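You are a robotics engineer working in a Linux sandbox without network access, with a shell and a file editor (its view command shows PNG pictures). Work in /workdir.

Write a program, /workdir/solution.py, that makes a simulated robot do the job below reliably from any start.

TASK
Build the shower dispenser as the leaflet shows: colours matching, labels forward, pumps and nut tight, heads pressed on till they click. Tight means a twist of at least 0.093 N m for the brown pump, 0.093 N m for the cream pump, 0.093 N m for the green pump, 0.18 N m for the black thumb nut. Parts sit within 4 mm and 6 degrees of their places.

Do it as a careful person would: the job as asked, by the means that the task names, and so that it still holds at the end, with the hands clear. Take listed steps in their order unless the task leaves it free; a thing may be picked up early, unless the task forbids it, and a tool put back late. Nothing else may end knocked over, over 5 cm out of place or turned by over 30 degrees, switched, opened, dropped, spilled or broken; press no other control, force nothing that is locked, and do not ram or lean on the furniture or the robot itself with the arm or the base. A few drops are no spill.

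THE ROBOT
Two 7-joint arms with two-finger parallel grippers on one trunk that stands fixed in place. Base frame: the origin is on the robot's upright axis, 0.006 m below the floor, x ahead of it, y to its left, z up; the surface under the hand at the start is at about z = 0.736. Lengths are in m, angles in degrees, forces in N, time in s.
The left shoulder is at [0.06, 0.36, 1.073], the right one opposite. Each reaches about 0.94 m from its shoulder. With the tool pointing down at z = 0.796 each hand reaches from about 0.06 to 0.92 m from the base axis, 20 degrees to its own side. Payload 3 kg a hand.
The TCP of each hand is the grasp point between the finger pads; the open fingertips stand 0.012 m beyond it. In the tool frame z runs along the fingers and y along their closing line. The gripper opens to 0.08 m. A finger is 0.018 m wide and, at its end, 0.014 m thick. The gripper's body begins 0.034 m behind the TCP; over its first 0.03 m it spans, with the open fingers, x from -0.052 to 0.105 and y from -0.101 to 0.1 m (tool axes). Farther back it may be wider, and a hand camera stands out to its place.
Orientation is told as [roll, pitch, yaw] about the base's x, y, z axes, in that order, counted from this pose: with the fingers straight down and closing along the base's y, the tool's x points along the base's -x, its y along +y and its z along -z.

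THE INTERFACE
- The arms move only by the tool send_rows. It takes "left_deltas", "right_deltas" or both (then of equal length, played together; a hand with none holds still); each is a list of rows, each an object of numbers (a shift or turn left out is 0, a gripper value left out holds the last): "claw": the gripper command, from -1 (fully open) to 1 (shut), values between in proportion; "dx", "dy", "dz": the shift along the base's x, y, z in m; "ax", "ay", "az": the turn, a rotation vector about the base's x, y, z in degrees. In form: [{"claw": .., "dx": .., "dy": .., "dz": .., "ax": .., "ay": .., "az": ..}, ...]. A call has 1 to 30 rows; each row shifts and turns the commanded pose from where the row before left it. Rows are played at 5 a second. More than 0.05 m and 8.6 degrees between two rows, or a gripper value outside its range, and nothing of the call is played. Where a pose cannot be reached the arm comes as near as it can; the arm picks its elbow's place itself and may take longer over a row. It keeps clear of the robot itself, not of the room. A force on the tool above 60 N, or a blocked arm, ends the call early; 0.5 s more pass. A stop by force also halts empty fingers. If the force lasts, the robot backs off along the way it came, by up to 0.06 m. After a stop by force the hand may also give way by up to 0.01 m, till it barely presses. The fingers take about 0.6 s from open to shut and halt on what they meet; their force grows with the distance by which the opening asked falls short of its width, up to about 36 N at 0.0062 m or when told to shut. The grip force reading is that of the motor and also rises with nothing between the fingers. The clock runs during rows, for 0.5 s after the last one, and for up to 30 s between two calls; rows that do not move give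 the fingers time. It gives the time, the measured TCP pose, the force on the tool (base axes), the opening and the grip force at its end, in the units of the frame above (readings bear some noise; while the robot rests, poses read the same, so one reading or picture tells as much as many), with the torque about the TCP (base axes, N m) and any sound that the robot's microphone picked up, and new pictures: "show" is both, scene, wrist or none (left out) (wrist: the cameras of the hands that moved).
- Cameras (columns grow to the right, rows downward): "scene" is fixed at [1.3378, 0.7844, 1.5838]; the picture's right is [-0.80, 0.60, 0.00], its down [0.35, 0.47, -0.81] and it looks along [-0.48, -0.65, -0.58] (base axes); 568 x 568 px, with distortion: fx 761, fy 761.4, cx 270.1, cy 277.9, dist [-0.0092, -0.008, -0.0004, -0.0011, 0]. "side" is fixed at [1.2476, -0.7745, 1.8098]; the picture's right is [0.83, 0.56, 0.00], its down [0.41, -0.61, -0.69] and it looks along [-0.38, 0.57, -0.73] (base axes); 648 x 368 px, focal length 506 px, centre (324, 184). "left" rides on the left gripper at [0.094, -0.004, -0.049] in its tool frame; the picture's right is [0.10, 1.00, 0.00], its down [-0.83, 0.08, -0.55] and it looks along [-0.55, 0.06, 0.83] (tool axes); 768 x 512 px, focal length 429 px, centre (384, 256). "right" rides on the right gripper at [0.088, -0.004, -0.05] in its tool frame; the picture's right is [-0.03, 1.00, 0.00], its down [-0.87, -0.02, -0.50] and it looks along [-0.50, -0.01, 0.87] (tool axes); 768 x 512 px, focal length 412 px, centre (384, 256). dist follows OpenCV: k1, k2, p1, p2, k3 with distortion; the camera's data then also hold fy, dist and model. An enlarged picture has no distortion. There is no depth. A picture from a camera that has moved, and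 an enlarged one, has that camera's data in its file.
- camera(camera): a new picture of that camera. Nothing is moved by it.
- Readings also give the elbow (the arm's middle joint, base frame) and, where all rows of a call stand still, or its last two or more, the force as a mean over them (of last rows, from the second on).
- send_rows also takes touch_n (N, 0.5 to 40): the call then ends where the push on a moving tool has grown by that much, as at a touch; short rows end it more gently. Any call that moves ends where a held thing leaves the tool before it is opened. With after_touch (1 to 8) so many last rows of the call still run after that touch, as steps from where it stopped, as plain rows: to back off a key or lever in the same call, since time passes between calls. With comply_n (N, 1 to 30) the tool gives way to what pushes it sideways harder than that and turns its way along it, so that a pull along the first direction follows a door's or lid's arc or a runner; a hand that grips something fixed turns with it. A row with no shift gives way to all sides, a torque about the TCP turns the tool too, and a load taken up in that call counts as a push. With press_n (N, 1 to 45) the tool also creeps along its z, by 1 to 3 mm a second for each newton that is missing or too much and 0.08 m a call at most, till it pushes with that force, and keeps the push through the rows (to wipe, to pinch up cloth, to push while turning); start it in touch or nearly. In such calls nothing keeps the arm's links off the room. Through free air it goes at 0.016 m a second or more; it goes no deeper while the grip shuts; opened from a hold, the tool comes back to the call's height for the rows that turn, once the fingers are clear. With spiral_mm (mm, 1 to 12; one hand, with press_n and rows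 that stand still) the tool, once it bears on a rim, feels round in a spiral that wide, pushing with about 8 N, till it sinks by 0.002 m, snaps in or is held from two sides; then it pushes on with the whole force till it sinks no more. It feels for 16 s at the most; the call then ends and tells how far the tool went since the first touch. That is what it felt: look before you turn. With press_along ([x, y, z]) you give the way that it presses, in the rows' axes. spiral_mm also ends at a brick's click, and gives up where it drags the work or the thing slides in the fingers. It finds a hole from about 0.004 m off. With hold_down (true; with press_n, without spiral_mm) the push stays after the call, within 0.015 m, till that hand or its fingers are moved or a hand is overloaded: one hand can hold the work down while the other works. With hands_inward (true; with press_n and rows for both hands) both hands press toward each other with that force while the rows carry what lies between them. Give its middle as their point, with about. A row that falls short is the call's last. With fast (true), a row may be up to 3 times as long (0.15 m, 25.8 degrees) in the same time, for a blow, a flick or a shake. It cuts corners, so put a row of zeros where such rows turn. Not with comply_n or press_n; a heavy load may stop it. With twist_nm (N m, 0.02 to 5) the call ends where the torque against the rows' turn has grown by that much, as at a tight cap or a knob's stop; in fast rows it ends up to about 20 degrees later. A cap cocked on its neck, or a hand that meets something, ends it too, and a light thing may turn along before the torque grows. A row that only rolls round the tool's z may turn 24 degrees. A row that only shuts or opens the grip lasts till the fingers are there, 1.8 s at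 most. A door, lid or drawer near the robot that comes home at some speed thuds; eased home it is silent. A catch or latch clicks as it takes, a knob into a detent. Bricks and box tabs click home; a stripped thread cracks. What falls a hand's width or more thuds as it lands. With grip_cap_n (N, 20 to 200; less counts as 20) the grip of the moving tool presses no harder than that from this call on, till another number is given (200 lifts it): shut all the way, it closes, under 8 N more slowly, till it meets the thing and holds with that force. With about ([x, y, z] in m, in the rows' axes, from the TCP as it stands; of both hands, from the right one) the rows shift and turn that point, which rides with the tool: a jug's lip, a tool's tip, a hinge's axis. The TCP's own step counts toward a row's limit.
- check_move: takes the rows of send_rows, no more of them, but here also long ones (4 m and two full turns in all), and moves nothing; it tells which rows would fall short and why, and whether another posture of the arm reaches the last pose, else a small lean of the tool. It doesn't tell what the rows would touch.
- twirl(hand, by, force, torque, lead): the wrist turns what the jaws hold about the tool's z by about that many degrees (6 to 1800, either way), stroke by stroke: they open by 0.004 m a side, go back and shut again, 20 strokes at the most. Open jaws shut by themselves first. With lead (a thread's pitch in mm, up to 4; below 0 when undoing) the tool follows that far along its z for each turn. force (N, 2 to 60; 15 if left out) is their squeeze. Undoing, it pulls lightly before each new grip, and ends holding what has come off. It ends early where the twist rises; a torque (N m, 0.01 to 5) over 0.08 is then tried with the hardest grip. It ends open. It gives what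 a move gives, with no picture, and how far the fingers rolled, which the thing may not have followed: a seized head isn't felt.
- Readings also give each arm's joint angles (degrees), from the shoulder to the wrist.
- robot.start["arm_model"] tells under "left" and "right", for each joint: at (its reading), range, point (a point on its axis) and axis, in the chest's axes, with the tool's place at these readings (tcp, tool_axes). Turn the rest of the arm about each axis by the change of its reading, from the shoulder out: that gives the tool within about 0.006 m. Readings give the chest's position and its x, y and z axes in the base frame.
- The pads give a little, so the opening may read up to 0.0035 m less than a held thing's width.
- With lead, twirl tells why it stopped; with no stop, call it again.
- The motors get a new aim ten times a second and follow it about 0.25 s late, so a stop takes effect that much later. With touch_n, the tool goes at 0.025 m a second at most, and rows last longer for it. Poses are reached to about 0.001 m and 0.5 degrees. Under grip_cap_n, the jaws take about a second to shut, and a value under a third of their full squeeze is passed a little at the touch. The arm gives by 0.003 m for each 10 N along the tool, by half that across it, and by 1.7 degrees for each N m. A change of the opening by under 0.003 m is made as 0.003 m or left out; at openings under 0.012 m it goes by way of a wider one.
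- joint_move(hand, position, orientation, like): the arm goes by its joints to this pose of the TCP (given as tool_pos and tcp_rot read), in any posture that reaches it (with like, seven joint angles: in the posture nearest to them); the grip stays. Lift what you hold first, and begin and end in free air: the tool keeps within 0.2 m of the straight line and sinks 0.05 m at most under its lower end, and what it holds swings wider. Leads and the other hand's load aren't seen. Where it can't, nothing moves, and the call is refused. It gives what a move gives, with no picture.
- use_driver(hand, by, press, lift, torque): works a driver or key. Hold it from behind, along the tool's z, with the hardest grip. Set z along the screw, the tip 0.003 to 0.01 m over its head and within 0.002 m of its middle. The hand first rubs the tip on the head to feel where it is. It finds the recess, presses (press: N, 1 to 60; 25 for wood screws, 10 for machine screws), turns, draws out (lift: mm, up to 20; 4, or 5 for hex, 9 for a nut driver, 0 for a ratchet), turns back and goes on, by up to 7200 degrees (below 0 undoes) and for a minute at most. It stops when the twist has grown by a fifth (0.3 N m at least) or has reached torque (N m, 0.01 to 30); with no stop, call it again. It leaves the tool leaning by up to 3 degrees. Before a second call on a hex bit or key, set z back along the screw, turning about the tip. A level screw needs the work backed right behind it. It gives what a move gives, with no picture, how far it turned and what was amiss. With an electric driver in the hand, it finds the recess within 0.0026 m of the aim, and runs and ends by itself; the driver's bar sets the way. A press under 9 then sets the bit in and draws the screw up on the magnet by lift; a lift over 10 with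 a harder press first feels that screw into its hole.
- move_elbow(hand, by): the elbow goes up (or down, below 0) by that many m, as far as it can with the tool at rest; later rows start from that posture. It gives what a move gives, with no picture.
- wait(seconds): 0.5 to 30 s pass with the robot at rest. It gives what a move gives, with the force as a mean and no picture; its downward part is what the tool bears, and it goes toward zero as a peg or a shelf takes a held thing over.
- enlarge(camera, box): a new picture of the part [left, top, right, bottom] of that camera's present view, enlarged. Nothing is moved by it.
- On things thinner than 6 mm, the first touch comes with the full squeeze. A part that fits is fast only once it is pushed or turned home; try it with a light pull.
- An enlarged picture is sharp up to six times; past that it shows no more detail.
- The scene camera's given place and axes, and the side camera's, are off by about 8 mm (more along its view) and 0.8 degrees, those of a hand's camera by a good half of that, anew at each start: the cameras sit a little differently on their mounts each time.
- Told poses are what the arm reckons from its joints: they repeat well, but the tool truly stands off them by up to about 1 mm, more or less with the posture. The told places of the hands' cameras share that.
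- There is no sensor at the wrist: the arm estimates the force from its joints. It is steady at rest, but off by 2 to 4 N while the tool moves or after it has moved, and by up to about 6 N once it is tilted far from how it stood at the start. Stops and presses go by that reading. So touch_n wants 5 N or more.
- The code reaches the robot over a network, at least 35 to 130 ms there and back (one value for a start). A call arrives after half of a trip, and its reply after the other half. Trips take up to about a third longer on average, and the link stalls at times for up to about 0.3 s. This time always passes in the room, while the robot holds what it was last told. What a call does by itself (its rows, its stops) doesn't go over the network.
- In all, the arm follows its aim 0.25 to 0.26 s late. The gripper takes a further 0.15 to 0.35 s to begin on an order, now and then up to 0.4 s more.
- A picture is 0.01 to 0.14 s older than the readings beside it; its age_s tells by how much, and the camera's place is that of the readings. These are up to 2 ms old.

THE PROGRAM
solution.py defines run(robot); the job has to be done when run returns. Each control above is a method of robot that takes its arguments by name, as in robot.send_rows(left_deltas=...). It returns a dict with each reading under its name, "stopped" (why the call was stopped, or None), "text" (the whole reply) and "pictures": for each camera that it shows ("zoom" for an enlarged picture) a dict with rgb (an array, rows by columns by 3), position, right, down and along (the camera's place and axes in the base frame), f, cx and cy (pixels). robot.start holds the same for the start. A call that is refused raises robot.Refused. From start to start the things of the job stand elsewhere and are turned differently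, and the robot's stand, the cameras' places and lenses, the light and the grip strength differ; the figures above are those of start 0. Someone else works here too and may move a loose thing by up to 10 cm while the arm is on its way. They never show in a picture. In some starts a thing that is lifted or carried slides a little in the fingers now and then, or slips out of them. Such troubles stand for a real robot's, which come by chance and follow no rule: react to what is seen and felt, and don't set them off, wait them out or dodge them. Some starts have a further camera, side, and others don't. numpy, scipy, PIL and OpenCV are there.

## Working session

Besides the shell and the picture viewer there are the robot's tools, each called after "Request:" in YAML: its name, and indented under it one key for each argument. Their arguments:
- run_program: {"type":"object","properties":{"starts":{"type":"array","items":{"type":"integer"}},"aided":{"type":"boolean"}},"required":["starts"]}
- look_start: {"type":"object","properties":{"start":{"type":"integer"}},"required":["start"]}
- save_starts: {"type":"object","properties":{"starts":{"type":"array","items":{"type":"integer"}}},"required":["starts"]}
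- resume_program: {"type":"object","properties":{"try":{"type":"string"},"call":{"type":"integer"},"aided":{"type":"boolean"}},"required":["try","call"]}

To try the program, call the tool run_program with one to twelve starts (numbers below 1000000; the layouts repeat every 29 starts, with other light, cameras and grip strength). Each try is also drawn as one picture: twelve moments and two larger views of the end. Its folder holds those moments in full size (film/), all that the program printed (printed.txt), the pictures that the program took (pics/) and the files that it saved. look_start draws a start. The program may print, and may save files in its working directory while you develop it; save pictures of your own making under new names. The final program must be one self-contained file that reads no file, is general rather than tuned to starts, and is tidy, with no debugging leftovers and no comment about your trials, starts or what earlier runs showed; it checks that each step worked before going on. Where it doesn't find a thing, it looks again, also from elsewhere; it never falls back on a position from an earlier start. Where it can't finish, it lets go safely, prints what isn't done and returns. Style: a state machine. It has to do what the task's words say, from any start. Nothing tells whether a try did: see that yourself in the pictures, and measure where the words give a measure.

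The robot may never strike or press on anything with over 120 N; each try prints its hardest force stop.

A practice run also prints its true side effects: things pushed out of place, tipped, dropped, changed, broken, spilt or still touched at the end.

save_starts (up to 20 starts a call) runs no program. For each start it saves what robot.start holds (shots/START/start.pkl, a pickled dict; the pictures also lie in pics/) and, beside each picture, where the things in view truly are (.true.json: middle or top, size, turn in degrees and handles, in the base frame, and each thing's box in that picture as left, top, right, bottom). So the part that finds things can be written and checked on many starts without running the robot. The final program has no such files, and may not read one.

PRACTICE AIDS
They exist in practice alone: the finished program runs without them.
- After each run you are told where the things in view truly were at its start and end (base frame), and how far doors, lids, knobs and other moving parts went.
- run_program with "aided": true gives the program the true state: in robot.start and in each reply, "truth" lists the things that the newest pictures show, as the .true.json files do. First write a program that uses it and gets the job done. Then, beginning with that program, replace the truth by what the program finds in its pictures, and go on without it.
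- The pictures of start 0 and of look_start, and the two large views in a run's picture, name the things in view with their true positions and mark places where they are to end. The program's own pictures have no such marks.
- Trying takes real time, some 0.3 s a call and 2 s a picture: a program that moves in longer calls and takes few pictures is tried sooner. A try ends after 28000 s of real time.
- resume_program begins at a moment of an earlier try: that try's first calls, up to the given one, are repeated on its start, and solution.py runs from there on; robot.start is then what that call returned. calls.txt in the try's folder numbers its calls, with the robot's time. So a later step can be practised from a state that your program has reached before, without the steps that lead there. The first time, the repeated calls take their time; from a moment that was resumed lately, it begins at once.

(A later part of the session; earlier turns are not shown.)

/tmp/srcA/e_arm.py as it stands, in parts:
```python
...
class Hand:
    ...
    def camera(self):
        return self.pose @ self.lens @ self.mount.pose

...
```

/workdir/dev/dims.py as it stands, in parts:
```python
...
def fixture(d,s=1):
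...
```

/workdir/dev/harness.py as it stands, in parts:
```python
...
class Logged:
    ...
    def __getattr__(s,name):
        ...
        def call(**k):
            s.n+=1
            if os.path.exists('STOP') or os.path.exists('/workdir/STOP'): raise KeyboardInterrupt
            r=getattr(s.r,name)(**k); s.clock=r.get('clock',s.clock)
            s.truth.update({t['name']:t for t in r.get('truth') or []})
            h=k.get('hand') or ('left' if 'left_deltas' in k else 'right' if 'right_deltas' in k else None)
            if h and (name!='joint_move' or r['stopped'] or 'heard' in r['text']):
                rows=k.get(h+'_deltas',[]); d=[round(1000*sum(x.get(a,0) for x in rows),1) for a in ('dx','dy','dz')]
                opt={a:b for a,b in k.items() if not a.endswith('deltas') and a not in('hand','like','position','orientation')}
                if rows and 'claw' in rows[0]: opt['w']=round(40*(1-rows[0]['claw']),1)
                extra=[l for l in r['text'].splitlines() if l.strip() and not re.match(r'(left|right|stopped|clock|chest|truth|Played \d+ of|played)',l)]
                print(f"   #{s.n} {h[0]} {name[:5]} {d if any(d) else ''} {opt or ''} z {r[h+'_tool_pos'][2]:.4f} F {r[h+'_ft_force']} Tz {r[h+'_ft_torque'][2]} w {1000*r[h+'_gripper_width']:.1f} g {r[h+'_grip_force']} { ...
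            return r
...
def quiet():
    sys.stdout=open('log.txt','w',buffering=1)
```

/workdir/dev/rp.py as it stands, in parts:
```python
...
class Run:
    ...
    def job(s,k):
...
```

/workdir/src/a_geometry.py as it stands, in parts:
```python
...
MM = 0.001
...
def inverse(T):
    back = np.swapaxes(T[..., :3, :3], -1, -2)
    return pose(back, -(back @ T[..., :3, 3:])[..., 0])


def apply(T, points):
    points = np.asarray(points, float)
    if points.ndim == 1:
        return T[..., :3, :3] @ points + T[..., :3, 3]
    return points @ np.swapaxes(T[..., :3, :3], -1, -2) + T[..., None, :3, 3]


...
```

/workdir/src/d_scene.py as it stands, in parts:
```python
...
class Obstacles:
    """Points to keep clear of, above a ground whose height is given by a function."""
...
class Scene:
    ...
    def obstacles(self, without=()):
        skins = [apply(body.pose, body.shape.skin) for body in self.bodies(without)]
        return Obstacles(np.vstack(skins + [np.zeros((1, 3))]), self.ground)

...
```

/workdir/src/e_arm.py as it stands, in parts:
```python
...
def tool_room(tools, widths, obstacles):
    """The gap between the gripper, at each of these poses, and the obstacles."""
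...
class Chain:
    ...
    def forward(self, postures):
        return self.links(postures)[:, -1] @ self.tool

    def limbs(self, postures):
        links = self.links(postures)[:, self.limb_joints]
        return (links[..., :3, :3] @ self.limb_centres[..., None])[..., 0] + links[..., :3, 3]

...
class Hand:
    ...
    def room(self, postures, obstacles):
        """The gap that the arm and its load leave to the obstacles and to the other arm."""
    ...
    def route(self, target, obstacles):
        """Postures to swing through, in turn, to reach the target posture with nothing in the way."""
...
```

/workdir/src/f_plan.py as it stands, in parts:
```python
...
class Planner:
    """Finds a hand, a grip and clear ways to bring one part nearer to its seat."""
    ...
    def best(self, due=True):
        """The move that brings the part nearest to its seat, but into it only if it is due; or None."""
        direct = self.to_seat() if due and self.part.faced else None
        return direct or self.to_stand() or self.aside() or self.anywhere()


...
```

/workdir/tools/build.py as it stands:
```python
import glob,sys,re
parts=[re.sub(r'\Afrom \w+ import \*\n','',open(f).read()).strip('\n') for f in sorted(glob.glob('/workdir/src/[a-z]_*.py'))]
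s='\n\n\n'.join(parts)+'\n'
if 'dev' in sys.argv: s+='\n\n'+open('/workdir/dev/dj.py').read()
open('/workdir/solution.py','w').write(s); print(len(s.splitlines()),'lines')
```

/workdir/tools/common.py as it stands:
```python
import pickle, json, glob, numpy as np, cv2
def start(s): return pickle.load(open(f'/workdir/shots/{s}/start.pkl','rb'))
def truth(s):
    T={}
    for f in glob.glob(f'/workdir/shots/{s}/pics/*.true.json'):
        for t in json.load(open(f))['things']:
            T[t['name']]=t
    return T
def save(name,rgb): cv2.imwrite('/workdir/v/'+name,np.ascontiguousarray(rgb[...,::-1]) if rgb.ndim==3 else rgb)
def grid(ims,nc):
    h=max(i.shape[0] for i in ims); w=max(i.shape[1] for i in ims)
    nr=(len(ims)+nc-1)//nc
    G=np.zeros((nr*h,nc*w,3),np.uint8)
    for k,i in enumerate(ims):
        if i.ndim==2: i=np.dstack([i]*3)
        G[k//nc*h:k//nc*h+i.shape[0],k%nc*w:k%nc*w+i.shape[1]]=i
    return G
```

View /workdir/v/a.png

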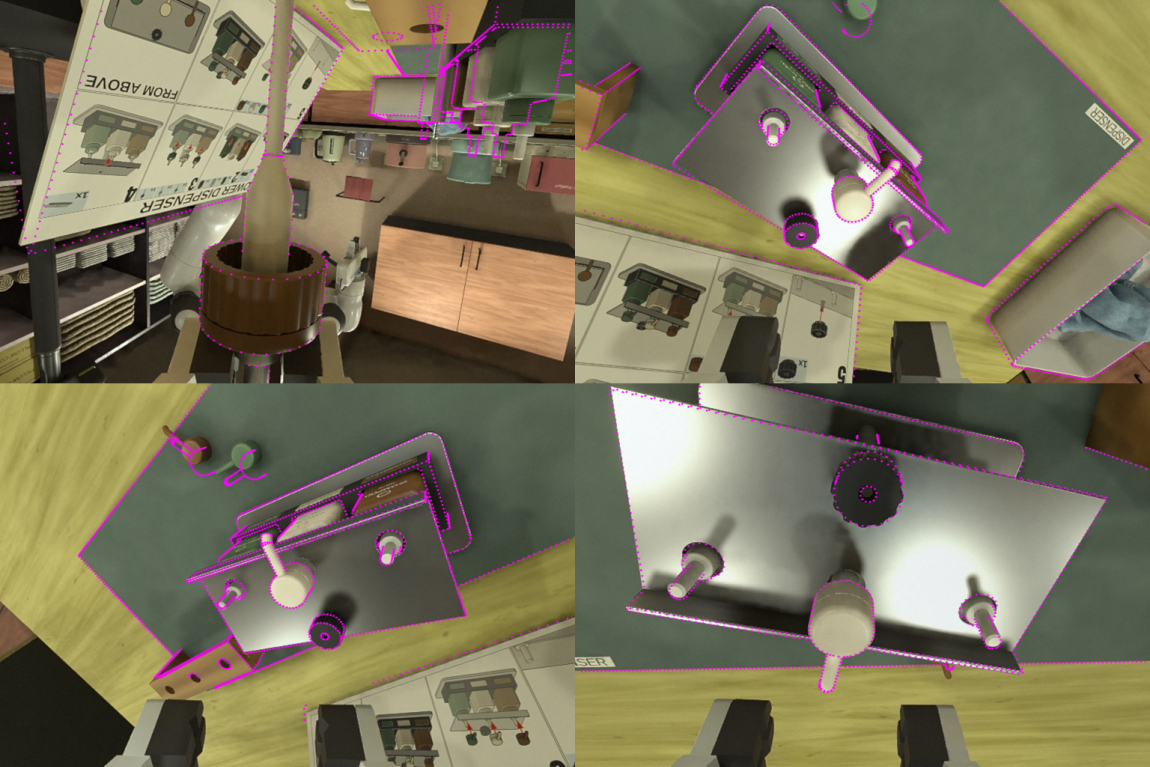

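```bash
cd /workdir; grep -o "twirl.*" runs/025_start2/log.txt | sed 's/.*lead/lead/; s/z 0.*|//' ; cd dev; cat > t20.py <<'E'
from rp import *
def rooms(h,q,S,tag):
    T=h.chain.forward(q); o=[]
    for n,b in zip(('fix','hold','leaf','bask'),S.furniture):
        O=Obstacles(apply(b.pose,b.shape.skin)); L=h.chain.limbs(q)[0]; d=O.tree.query(L)[0]-h.chain.limb_radii
        o.append('%s tool %.0f limb %.0f(%d)'%(n,tool_room(T,h.width,O)[0]/MM,d.min()/MM,d.argmin()))
    print(tag,np.degrees(q).round(0),T[0,:3,3].round(3),*o[:3],sep=' ; ')
for name,k in (('025_start2',71),('025_start0',78)):
    R=Run(name); j=R.job(k); S=j.scene; m=Planner(S,j.hands,j.part).best(); h=m.hand
    print(m.purpose,m.cost); rooms(h,m.pick_posture,S,'planned pick')
    j=R.job(k+2); rooms(h,h.posture,S,'real hover')
    j=R.job(k+4); rooms(h,h.posture,S,'real lifted')
    last=h.posture
    for stop in h.route(m.place_posture,S.obstacles([h.load])):
        for q in np.linspace(last,stop,4)[1:]: rooms(h,q,S,'   way')
        last=stop; print()
    j=R.job(k+5); rooms(h,h.posture,S,'real after')
print(np.degrees(h.chain.low).round(),np.degrees(h.chain.high).round())
E
OPENBLAS_NUM_THREADS=1 python t20.py; sed -n 226,236p ../runs/025_start2/calls.txt | tr '\n' ';'
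```

```text
lead: 3.0}  fingers rolled: 797.0 strokes: 7
lead: 3.0}  fingers rolled: 788.0 strokes: 7
lead: 3.0}  fingers rolled: 797.0 strokes: 7
lead: 1.0}  fingers rolled: 1070.0 strokes: 7
lead: 1.0}  fingers rolled: 900.0 strokes: 6
lead: 1.0}  fingers rolled: 274.0 strokes: 4
rack 3.0380634872407115
planned pick ; [-22.  24.  36. 138. -70.  33. -84.] ; [0.523 0.235 0.805] ; fix tool 25 limb 183(16) ; hold tool 25 limb 278(15) ; leaf tool 25 limb 56(13)
real hover ; [-19.  24.  34. 138. -69.  33. -85.] ; [0.523 0.235 0.805] ; fix tool 25 limb 183(16) ; hold tool 25 limb 277(15) ; leaf tool 25 limb 55(13)
real lifted ; [-20.  23.  27. 144. -81.  27. -78.] ; [0.487 0.286 0.778] ; fix tool 25 limb 165(16) ; hold tool 25 limb 305(16) ; leaf tool 0 limb 47(13)
   way ; [-16.  15.  20. 140. -48.  35. -92.] ; [0.528 0.35  0.837] ; fix tool 25 limb 219(14) ; hold tool 25 limb 348(13) ; leaf tool 25 limb 100(13)
   way ; [ -11.    7.   12.  136.  -15.   44. -106.] ; [0.543 0.37  0.907] ; fix tool 25 limb 277(13) ; hold tool 25 limb 388(13) ; leaf tool 25 limb 163(13)
   way ; [  -7.   -1.    5.  132.   17.   53. -120.] ; [0.558 0.343 0.992] ; fix tool 25 limb 352(14) ; hold tool 25 limb 452(13) ; leaf tool 25 limb 235(13)

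   way ; [ -13.   13.    8.  119.   25.   68. -127.] ; [0.577 0.33  0.957] ; fix tool 25 limb 307(15) ; hold tool 25 limb 440(13) ; leaf tool 25 limb 236(0)
   way ; [ -18.   27.   12.  106.   32.   84. -134.] ; [0.595 0.317 0.935] ; fix tool 25 limb 264(16) ; hold tool 25 limb 430(13) ; leaf tool 25 limb 236(0)
   way ; [ -24.   41.   15.   93.   39.   99. -141.] ; [0.613 0.316 0.928] ; fix tool 25 limb 230(16) ; hold tool 25 limb 430(13) ; leaf tool 25 limb 236(0)

real after ; [ -25.   40.   16.   94.   38.   98. -139.] ; [0.612 0.315 0.927] ; fix tool 25 limb 231(16) ; hold tool 25 limb 430(13) ; leaf tool 25 limb 236(0)
rack 4.193846899051323
planned pick ; [  22.   68.   -1.   48.   -2.   62. -116.] ; [0.808 0.079 0.814] ; fix tool 25 limb 158(13) ; hold tool 25 limb 149(13) ; leaf tool 25 limb 85(4)
real hover ; [  21.   68.   -0.   48.   -3.   62. -116.] ; [0.808 0.08  0.814] ; fix tool 25 limb 158(13) ; hold tool 25 limb 149(13) ; leaf tool 25 limb 86(4)
real lifted ; [  21.   69.    0.   46.   -4.   64. -116.] ; [0.812 0.08  0.824] ; fix tool 25 limb 169(13) ; hold tool 25 limb 158(13) ; leaf tool 25 limb 86(4)
   way ; [  21.   66.    0.   43.   -4.   70. -116.] ; [0.816 0.079 0.876] ; fix tool 25 limb 220(13) ; hold tool 25 limb 200(13) ; leaf tool 25 limb 99(4)
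   way ; [  21.   64.    0.   40.   -4.   75. -117.] ; [0.816 0.079 0.928] ; fix tool 25 limb 271(13) ; hold tool 25 limb 246(13) ; leaf tool 25 limb 112(4)
   way ; [  21.   61.    0.   36.   -4.   81. -117.] ; [0.812 0.08  0.98 ] ; fix tool 25 limb 321(13) ; hold tool 25 limb 293(13) ; leaf tool 25 limb 126(4)

   way ; [  8.  61.   8.  48.  13.  92. -62.] ; [0.747 0.148 0.897] ; fix tool 25 limb 241(16) ; hold tool 25 limb 302(13) ; leaf tool 25 limb 153(4)
   way ; [ -5.  61.  15.  60.  29. 103.  -7.] ; [0.679 0.179 0.885] ; fix tool 25 limb 168(16) ; hold tool 25 limb 309(13) ; leaf tool 25 limb 197(4)
   way ; [-18.  60.  22.  71.  46. 114.  48.] ; [0.636 0.205 0.93 ] ; fix tool 25 limb 139(16) ; hold tool 25 limb 343(13) ; leaf tool 25 limb 250(4)

real after ; [  21.   61.    1.   37.   -4.   81. -117.] ; [0.811 0.08  0.979] ; fix tool 25 limb 321(13) ; hold tool 25 limb 292(13) ; leaf tool 25 limb 127(4)
[-164.  -99. -164.    6. -164.  -33. -209.] [164.  99. 164. 174. 164. 179. 119.]
226 539.7 s send_rows;227 539.8 s camera;228 542.7 s send_rows;229 544.1 s send_rows;230 544.9 s send_rows;231 547.9 s send_rows;232 548.0 s camera;233 550.3 s joint_move;234 552.2 s joint_move;235 554.3 s joint_move;236 554.4 s camera;
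```

```bash
cd /workdir/dev; cat > t21.py <<'E'
from rp import *
R=Run('025_start2'); j=R.job(71); S=j.scene; m=Planner(S,j.hands,j.part).best(); h=m.hand; print(m.way_in,m.way_out,apply(inverse(S.fixture.pose),j.part.centre)/S.unit)
j=R.job(75); O=S.obstacles([h.load]); st=h.route(m.place_posture,O)
for q in np.linspace(h.posture,st[0],16)[:8]:
    T=h.chain.forward(q)[0]; B=inverse(S.fixture.pose)@T
    print((h.room(q[None],O)/MM).round(),'tcp',(B[:3,3]/MM).round(),'cam',(apply(B,[0.1,0,-0.068])/MM).round(),'palm',(apply(B,[[0,0.1,-0.04],[0,-0.1,-0.04]])/MM).round().tolist(),'tube',(apply(B@h.hold,[0,0,-0.068])/MM).round())
for sh in R.shots:
    if 55<sh['k']<80: print(sh['k'],[ (t['centre'],t['yaw']) for n,t in sh['truth'].items() if 'leaf' in n or 'board' in n])
E
OPENBLAS_NUM_THREADS=1 python t21.py;  OPENBLAS_NUM_THREADS=1 python rp.py 025_start2 69 72 74
```

```text
[[-0.01008638 -0.01315966  0.04717084]] [[-0.00153209  0.00128558  0.004     ]
 [-0.04596267  0.03856726  0.02      ]] [243.14491519 102.41296685  14.20031649]
[0.] tcp [279. 175.  39.] cam [297.  99. 131.] palm [[179.0, 141.0, 59.0], [358.0, 224.0, 94.0]] tube [321.  86.  28.]
[10.] tcp [295. 164.  49.] cam [316.  89. 141.] palm [[198.0, 122.0, 67.0], [368.0, 219.0, 107.0]] tube [343.  78.  39.]
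[18.] tcp [310. 155.  61.] cam [335.  81. 153.] palm [[216.0, 105.0, 76.0], [377.0, 215.0, 120.0]] tube [365.  73.  51.]
[17.] tcp [323. 147.  73.] cam [354.  75. 164.] palm [[233.0, 90.0, 87.0], [385.0, 212.0, 133.0]] tube [385.  70.  63.]
[24.] tcp [335. 141.  85.] cam [371.  70. 176.] palm [[250.0, 77.0, 99.0], [392.0, 210.0, 146.0]] tube [402.  69.  75.]
[25.] tcp [345. 136.  98.] cam [387.  67. 188.] palm [[265.0, 66.0, 112.0], [397.0, 208.0, 159.0]] tube [417.  70.  86.]
[25.] tcp [353. 132. 111.] cam [402.  66. 200.] palm [[279.0, 56.0, 126.0], [401.0, 207.0, 172.0]] tube [430.  71.  98.]
[25.] tcp [359. 129. 125.] cam [415.  66. 211.] palm [[291.0, 48.0, 141.0], [403.0, 207.0, 185.0]] tube [440.  74. 108.]
58 [([0.379, 0.047, 0.853], 87.0), ([0.681, -0.002, 0.77], 87.0)]
60 [([0.379, 0.047, 0.853], 87.0), ([0.681, -0.002, 0.77], 87.0)]
62 [([0.379, 0.047, 0.853], 87.0), ([0.681, -0.002, 0.77], 87.0)]
65 [([0.379, 0.047, 0.853], 87.0), ([0.681, -0.002, 0.77], 87.0)]
66 [([0.379, 0.047, 0.853], 87.0), ([0.681, -0.002, 0.77], 87.0)]
66 [([0.379, 0.047, 0.853], 87.0), ([0.681, -0.002, 0.77], 87.0)]
69 [([0.379, 0.047, 0.853], 87.0), ([0.681, -0.002, 0.77], 87.0)]
69 [([0.379, 0.047, 0.853], 87.0), ([0.681, -0.002, 0.77], 87.0)]
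72 [([0.377, 0.048, 0.853], 88.0), ([0.681, -0.002, 0.77], 87.0)]
74 [([0.373, 0.049, 0.853], 89.0), ([0.681, -0.002, 0.77], 87.0)]
76 [([0.373, 0.049, 0.853], 89.0), ([0.694, 0.003, 0.77], 85.0)]
79 [([0.373, 0.049, 0.853], 89.0), ([0.694, 0.003, 0.77], 85.0)]
```

View /workdir/v/a.png

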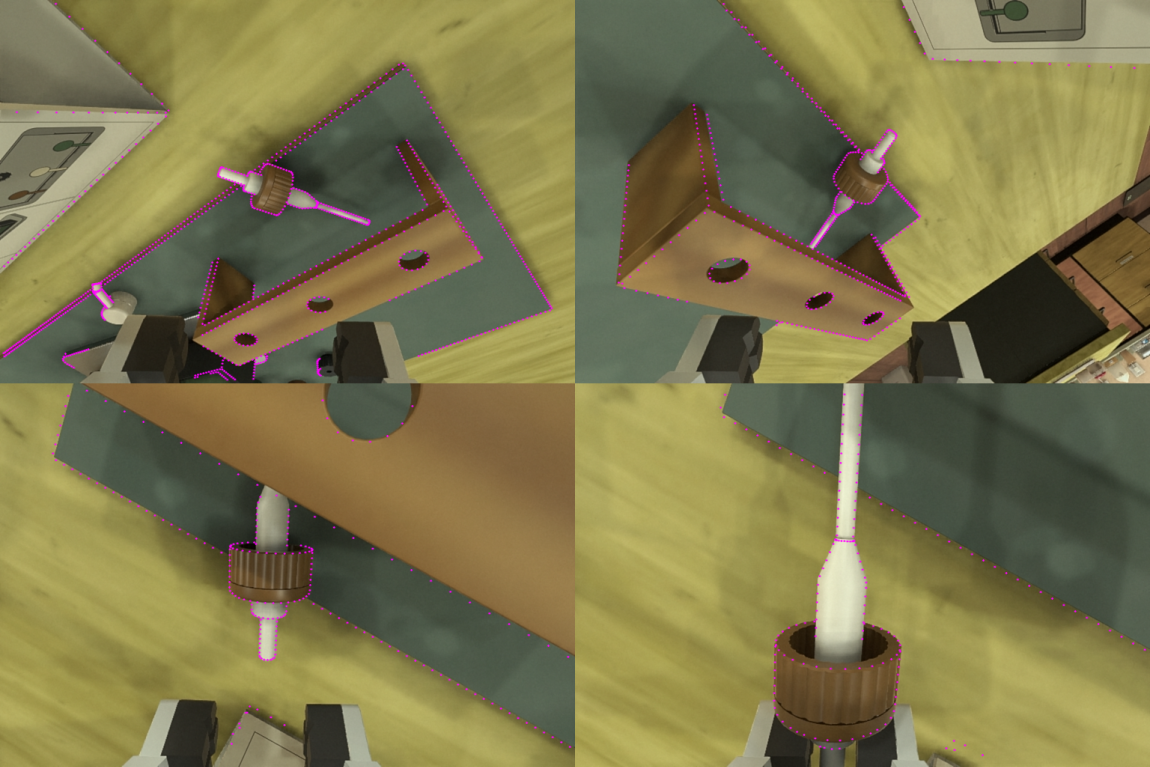

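```bash
cd /workdir; cat > solution.py <<'E'
import sys; sys.path[:0]=['/workdir/dev']
from harness import *
def run(robot):
    quiet(); st={'r':robot.start}
    def go(n,az=0,lead=0,claw=None,tag='',**k):
        row={'az':-az/n,'dz':-az/n*lead/360000}
        if claw is not None: row['claw']=claw
        r=st['r']=robot.send_rows(left_deltas=[row]*n,**k)
        if tag: print(tag,az,k,'j7',r['left_joint angles'][6],'z',r['left_tool_pos'][2],'Fz',r['left_ft_force'][2],'Tz',r['left_ft_torque'][2],'w',r['left_gripper_width'],'g',r['left_grip_force'],'t',r['clock'],(r['stopped'] or '')[:200],re.findall('heard.*',r['text']))
        return r
    def tr():
        T={t['name']:t for t in robot.camera(camera='scene')['truth']}; print('   TRUE',[(n[-6:],T[n]['centre'][2],T[n]['yaw']) for n in('green pump','green dispenser bottle','dispenser holder') if n in T])
    tr(); O=-0.08
    for stroke in range(5):
        j=st['r']['left_joint angles'][6]; go(14,-(95-j)); go(2,10,tag='pre'); go(2,claw=1,tag='shut')
        done=False
        for k in range(2):
            r=go(30,130,3,twist_nm=0.07,tag='turn')
            if r['stopped']: done=True; break
        tr(); go(2,claw=O,tag='open')
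        if done: break
    for t in (0.1,0.15,0.15,0.2,0.25,0.3,0.4,0.5,0.6):
        j=st['r']['left_joint angles'][6]; go(10,-(0-j)); go(2,10); go(2,claw=1,tag='shut')
        r=go(30,40,0,twist_nm=t,press_n=12,tag='slow'); go(2,claw=O); tr()
E
```

```text
(no output)
```

Request:
resume_program:
  try: "025_start2"
  call: 170
  aided: true

```text
start 2: the program ran to its end; ended at 450 s after 61 calls; force stops 0; side effects: the hand isn't clear of shower set pump2; picture: runs/026_start2/film.png
truly, at the start (base frame, m): brown dispenser bottle middle [0.643, -0.194, 0.787], turned 156.0 degrees; cream dispenser bottle middle [0.537, -0.39, 0.778], turned 115.0 degrees; green dispenser bottle middle [0.562, -0.295, 0.787], turned -111.0 degrees; lock plate middle [0.751, -0.238, 0.747], turned 39.0 degrees; brown pump middle [0.57, 0.27, 0.754], turned -128.0 degrees; cream pump middle [0.676, 0.161, 0.754], turned -33.0 degrees; green pump middle [0.701, 0.243, 0.754], turned -66.0 degrees; black thumb nut middle [0.774, 0.135, 0.746], turned 16.0 degrees; brown pump head middle [0.814, 0.069, 0.748], turned 105.0 degrees; cream pump head middle [0.549, 0.059, 0.748], turned -120.0 degrees; green pump head middle [0.764, 0.038, 0.748], turned 166.0 degrees; shower dispenser leaflet middle [0.379, 0.047, 0.853], turned 87.0 degrees; dispenser holder middle [0.65, -0.001, 0.801], turned 87.0 degrees; dispenser work board middle [0.681, -0.002, 0.77], turned 87.0 degrees; blue pyjama top middle [0.586, -0.557, 0.765], its own corners (two of the hem, then the upper outer ends) [[0.585, -0.477, 0.735], [0.59, -0.55, 0.735], [0.485, -0.601, 0.735], [0.665, -0.505, 0.735]], the middle of its top edge [0.559, -0.64, 0.739], 21% lying open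; pyjama basket middle [0.577, -0.553, 0.771], turned 177.0 degrees
truly, at the end (base frame, m): brown dispenser bottle middle [0.66, -0.066, 0.794], turned 87.0 degrees; cream dispenser bottle middle [0.662, -0.001, 0.794], turned 87.0 degrees; green dispenser bottle middle [0.666, 0.064, 0.794], turned 87.0 degrees; lock plate middle [0.752, -0.238, 0.747], turned 39.0 degrees; brown pump middle [0.573, 0.265, 0.753], turned -56.0 degrees; cream pump middle [0.678, 0.157, 0.753], turned -67.0 degrees; green pump middle [0.666, 0.064, 0.824], turned -1.0 degrees; black thumb nut middle [0.774, 0.135, 0.746], turned 16.0 degrees; brown pump head middle [0.814, 0.069, 0.748], turned 105.0 degrees; cream pump head middle [0.549, 0.059, 0.748], turned -120.0 degrees; green pump head middle [0.764, 0.038, 0.748], turned 166.0 degrees; dispenser holder middle [0.651, -0.001, 0.801], turned 87.0 degrees; dispenser work board middle [0.681, -0.002, 0.77], turned 87.0 degrees; shower dispenser leaflet middle [0.379, 0.047, 0.853], turned 87.0 degrees
```

```bash
cd /workdir; cut -c1-250 runs/026_start2/log.txt | sed "s/stopped in //; s/ (left hand)//; s/'//g"
```

```text
   TRUE [(n pump, 0.825, 77.0), (bottle, 0.794, 87.0), (holder, 0.801, 87.0)]
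pre 10 {} j7 73.8 z 0.8507 Fz 0.5 Tz -0.07 w 0.0435 g 0.1 t 320.4  []
shut 0 {} j7 73.7 z 0.8508 Fz -0.6 Tz -0.1 w 0.0305 g 40.9 t 321.8  []
turn 130 {twist_nm: 0.07} j7 70.3 z 0.8508 Fz -1.0 Tz -0.03 w 0.0305 g 41.6 t 322.8 row 2: the torque grew by the amount asked; the commanded pose is now the measured one []
   TRUE [(n pump, 0.825, 73.0), (bottle, 0.794, 87.0), (holder, 0.801, 87.0)]
open 0 {} j7 70.3 z 0.851 Fz -1.0 Tz -0.03 w 0.0435 g 0.1 t 324.4  []
shut 0 {} j7 -1.9 z 0.851 Fz 0.6 Tz 0.05 w 0.0302 g 40.6 t 329.4  []
slow 40 {twist_nm: 0.1, press_n: 12} j7 -37.0 z 0.8502 Fz 13.3 Tz 0.05 w 0.0302 g 40.4 t 337.2  []
   TRUE [(n pump, 0.824, 34.0), (bottle, 0.794, 88.0), (holder, 0.801, 87.0)]
shut 0 {} j7 -12.8 z 0.8471 Fz 9.9 Tz 0.09 w 0.0309 g 41.4 t 344.3  []
slow 40 {twist_nm: 0.15, press_n: 12} j7 -48.5 z 0.8468 Fz 12.5 Tz -0.12 w 0.0309 g 41.3 t 350.9  []
   TRUE [(n pump, 0.824, 20.0), (bottle, 0.794, 88.0), (holder, 0.801, 87.0)]
shut 0 {} j7 -13.7 z 0.8471 Fz 11.4 Tz -0.1 w 0.0309 g 41.3 t 357.8  []
slow 40 {twist_nm: 0.15, press_n: 12} j7 -23.2 z 0.8471 Fz 0.5 Tz 0.05 w 0.0309 g 41.0 t 361.6 row 9: the torque grew by the amount asked; the commanded pose is now the measured one []
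   TRUE [(n pump, 0.825, 46.0), (bottle, 0.794, 88.0), (holder, 0.801, 87.0)]
shut 0 {} j7 -11.1 z 0.8473 Fz -1.9 Tz 0.06 w 0.0309 g 40.9 t 368.2  []
slow 40 {twist_nm: 0.2, press_n: 12} j7 -46.8 z 0.8469 Fz 12.5 Tz 0.03 w 0.0309 g 41.4 t 374.9  []
   TRUE [(n pump, 0.824, 7.0), (bottle, 0.794, 87.0), (holder, 0.801, 87.0)]
shut 0 {} j7 -13.4 z 0.8472 Fz 13.2 Tz 0.15 w 0.0309 g 41.0 t 382.7  []
slow 40 {twist_nm: 0.25, press_n: 12} j7 -49.3 z 0.8468 Fz 13.7 Tz 0.08 w 0.0309 g 40.6 t 389.3  []
   TRUE [(n pump, 0.824, 3.0), (bottle, 0.794, 87.0), (holder, 0.801, 87.0)]
shut 0 {} j7 -13.6 z 0.8472 Fz 13.5 Tz -0.11 w 0.0309 g 40.8 t 397.0  []
slow 40 {twist_nm: 0.3, press_n: 12} j7 -49.6 z 0.8469 Fz 10.3 Tz -0.07 w 0.0309 g 40.8 t 406.4  []
   TRUE [(n pump, 0.824, 2.0), (bottle, 0.794, 87.0), (holder, 0.801, 87.0)]
shut 0 {} j7 -13.6 z 0.8472 Fz 12.8 Tz -0.01 w 0.0309 g 40.7 t 413.5  []
slow 40 {twist_nm: 0.4, press_n: 12} j7 -49.5 z 0.8469 Fz 12.1 Tz 0.04 w 0.0309 g 41.6 t 420.1  []
   TRUE [(n pump, 0.824, 1.0), (bottle, 0.794, 87.0), (holder, 0.801, 87.0)]
shut 0 {} j7 -13.7 z 0.8472 Fz 14.1 Tz 0.03 w 0.0308 g 40.8 t 427.7  []
slow 40 {twist_nm: 0.5, press_n: 12} j7 -49.3 z 0.8468 Fz 11.8 Tz -0.01 w 0.0308 g 40.6 t 434.3  []
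   TRUE [(n pump, 0.824, 0.0), (bottle, 0.794, 87.0), (holder, 0.801, 87.0)]
shut 0 {} j7 -13.7 z 0.8472 Fz 14.0 Tz -0.05 w 0.0308 g 41.5 t 441.5  []
slow 40 {twist_nm: 0.6, press_n: 12} j7 -49.7 z 0.8467 Fz 11.1 Tz -0.01 w 0.0308 g 41.0 t 448.1  []
   TRUE [(n pump, 0.824, -1.0), (bottle, 0.794, 87.0), (holder, 0.801, 87.0)]
```

```bash
cd /workdir && ls && wc -l src/* && cat tools/build.py && cat src/e_arm.py
```

```text
LIMIT
cache
dev
pics
runs
shots
solution.py
src
src_old
start0
tools
v
      0 src/__pycache__
    272 src/a_geometry.py
    124 src/b_models.py
    408 src/c_vision.py
    324 src/d_scene.py
    342 src/e_arm.py
    374 src/f_plan.py
    440 src/g_job.py
   2284 totalwc: src/__pycache__: Is a directory
```

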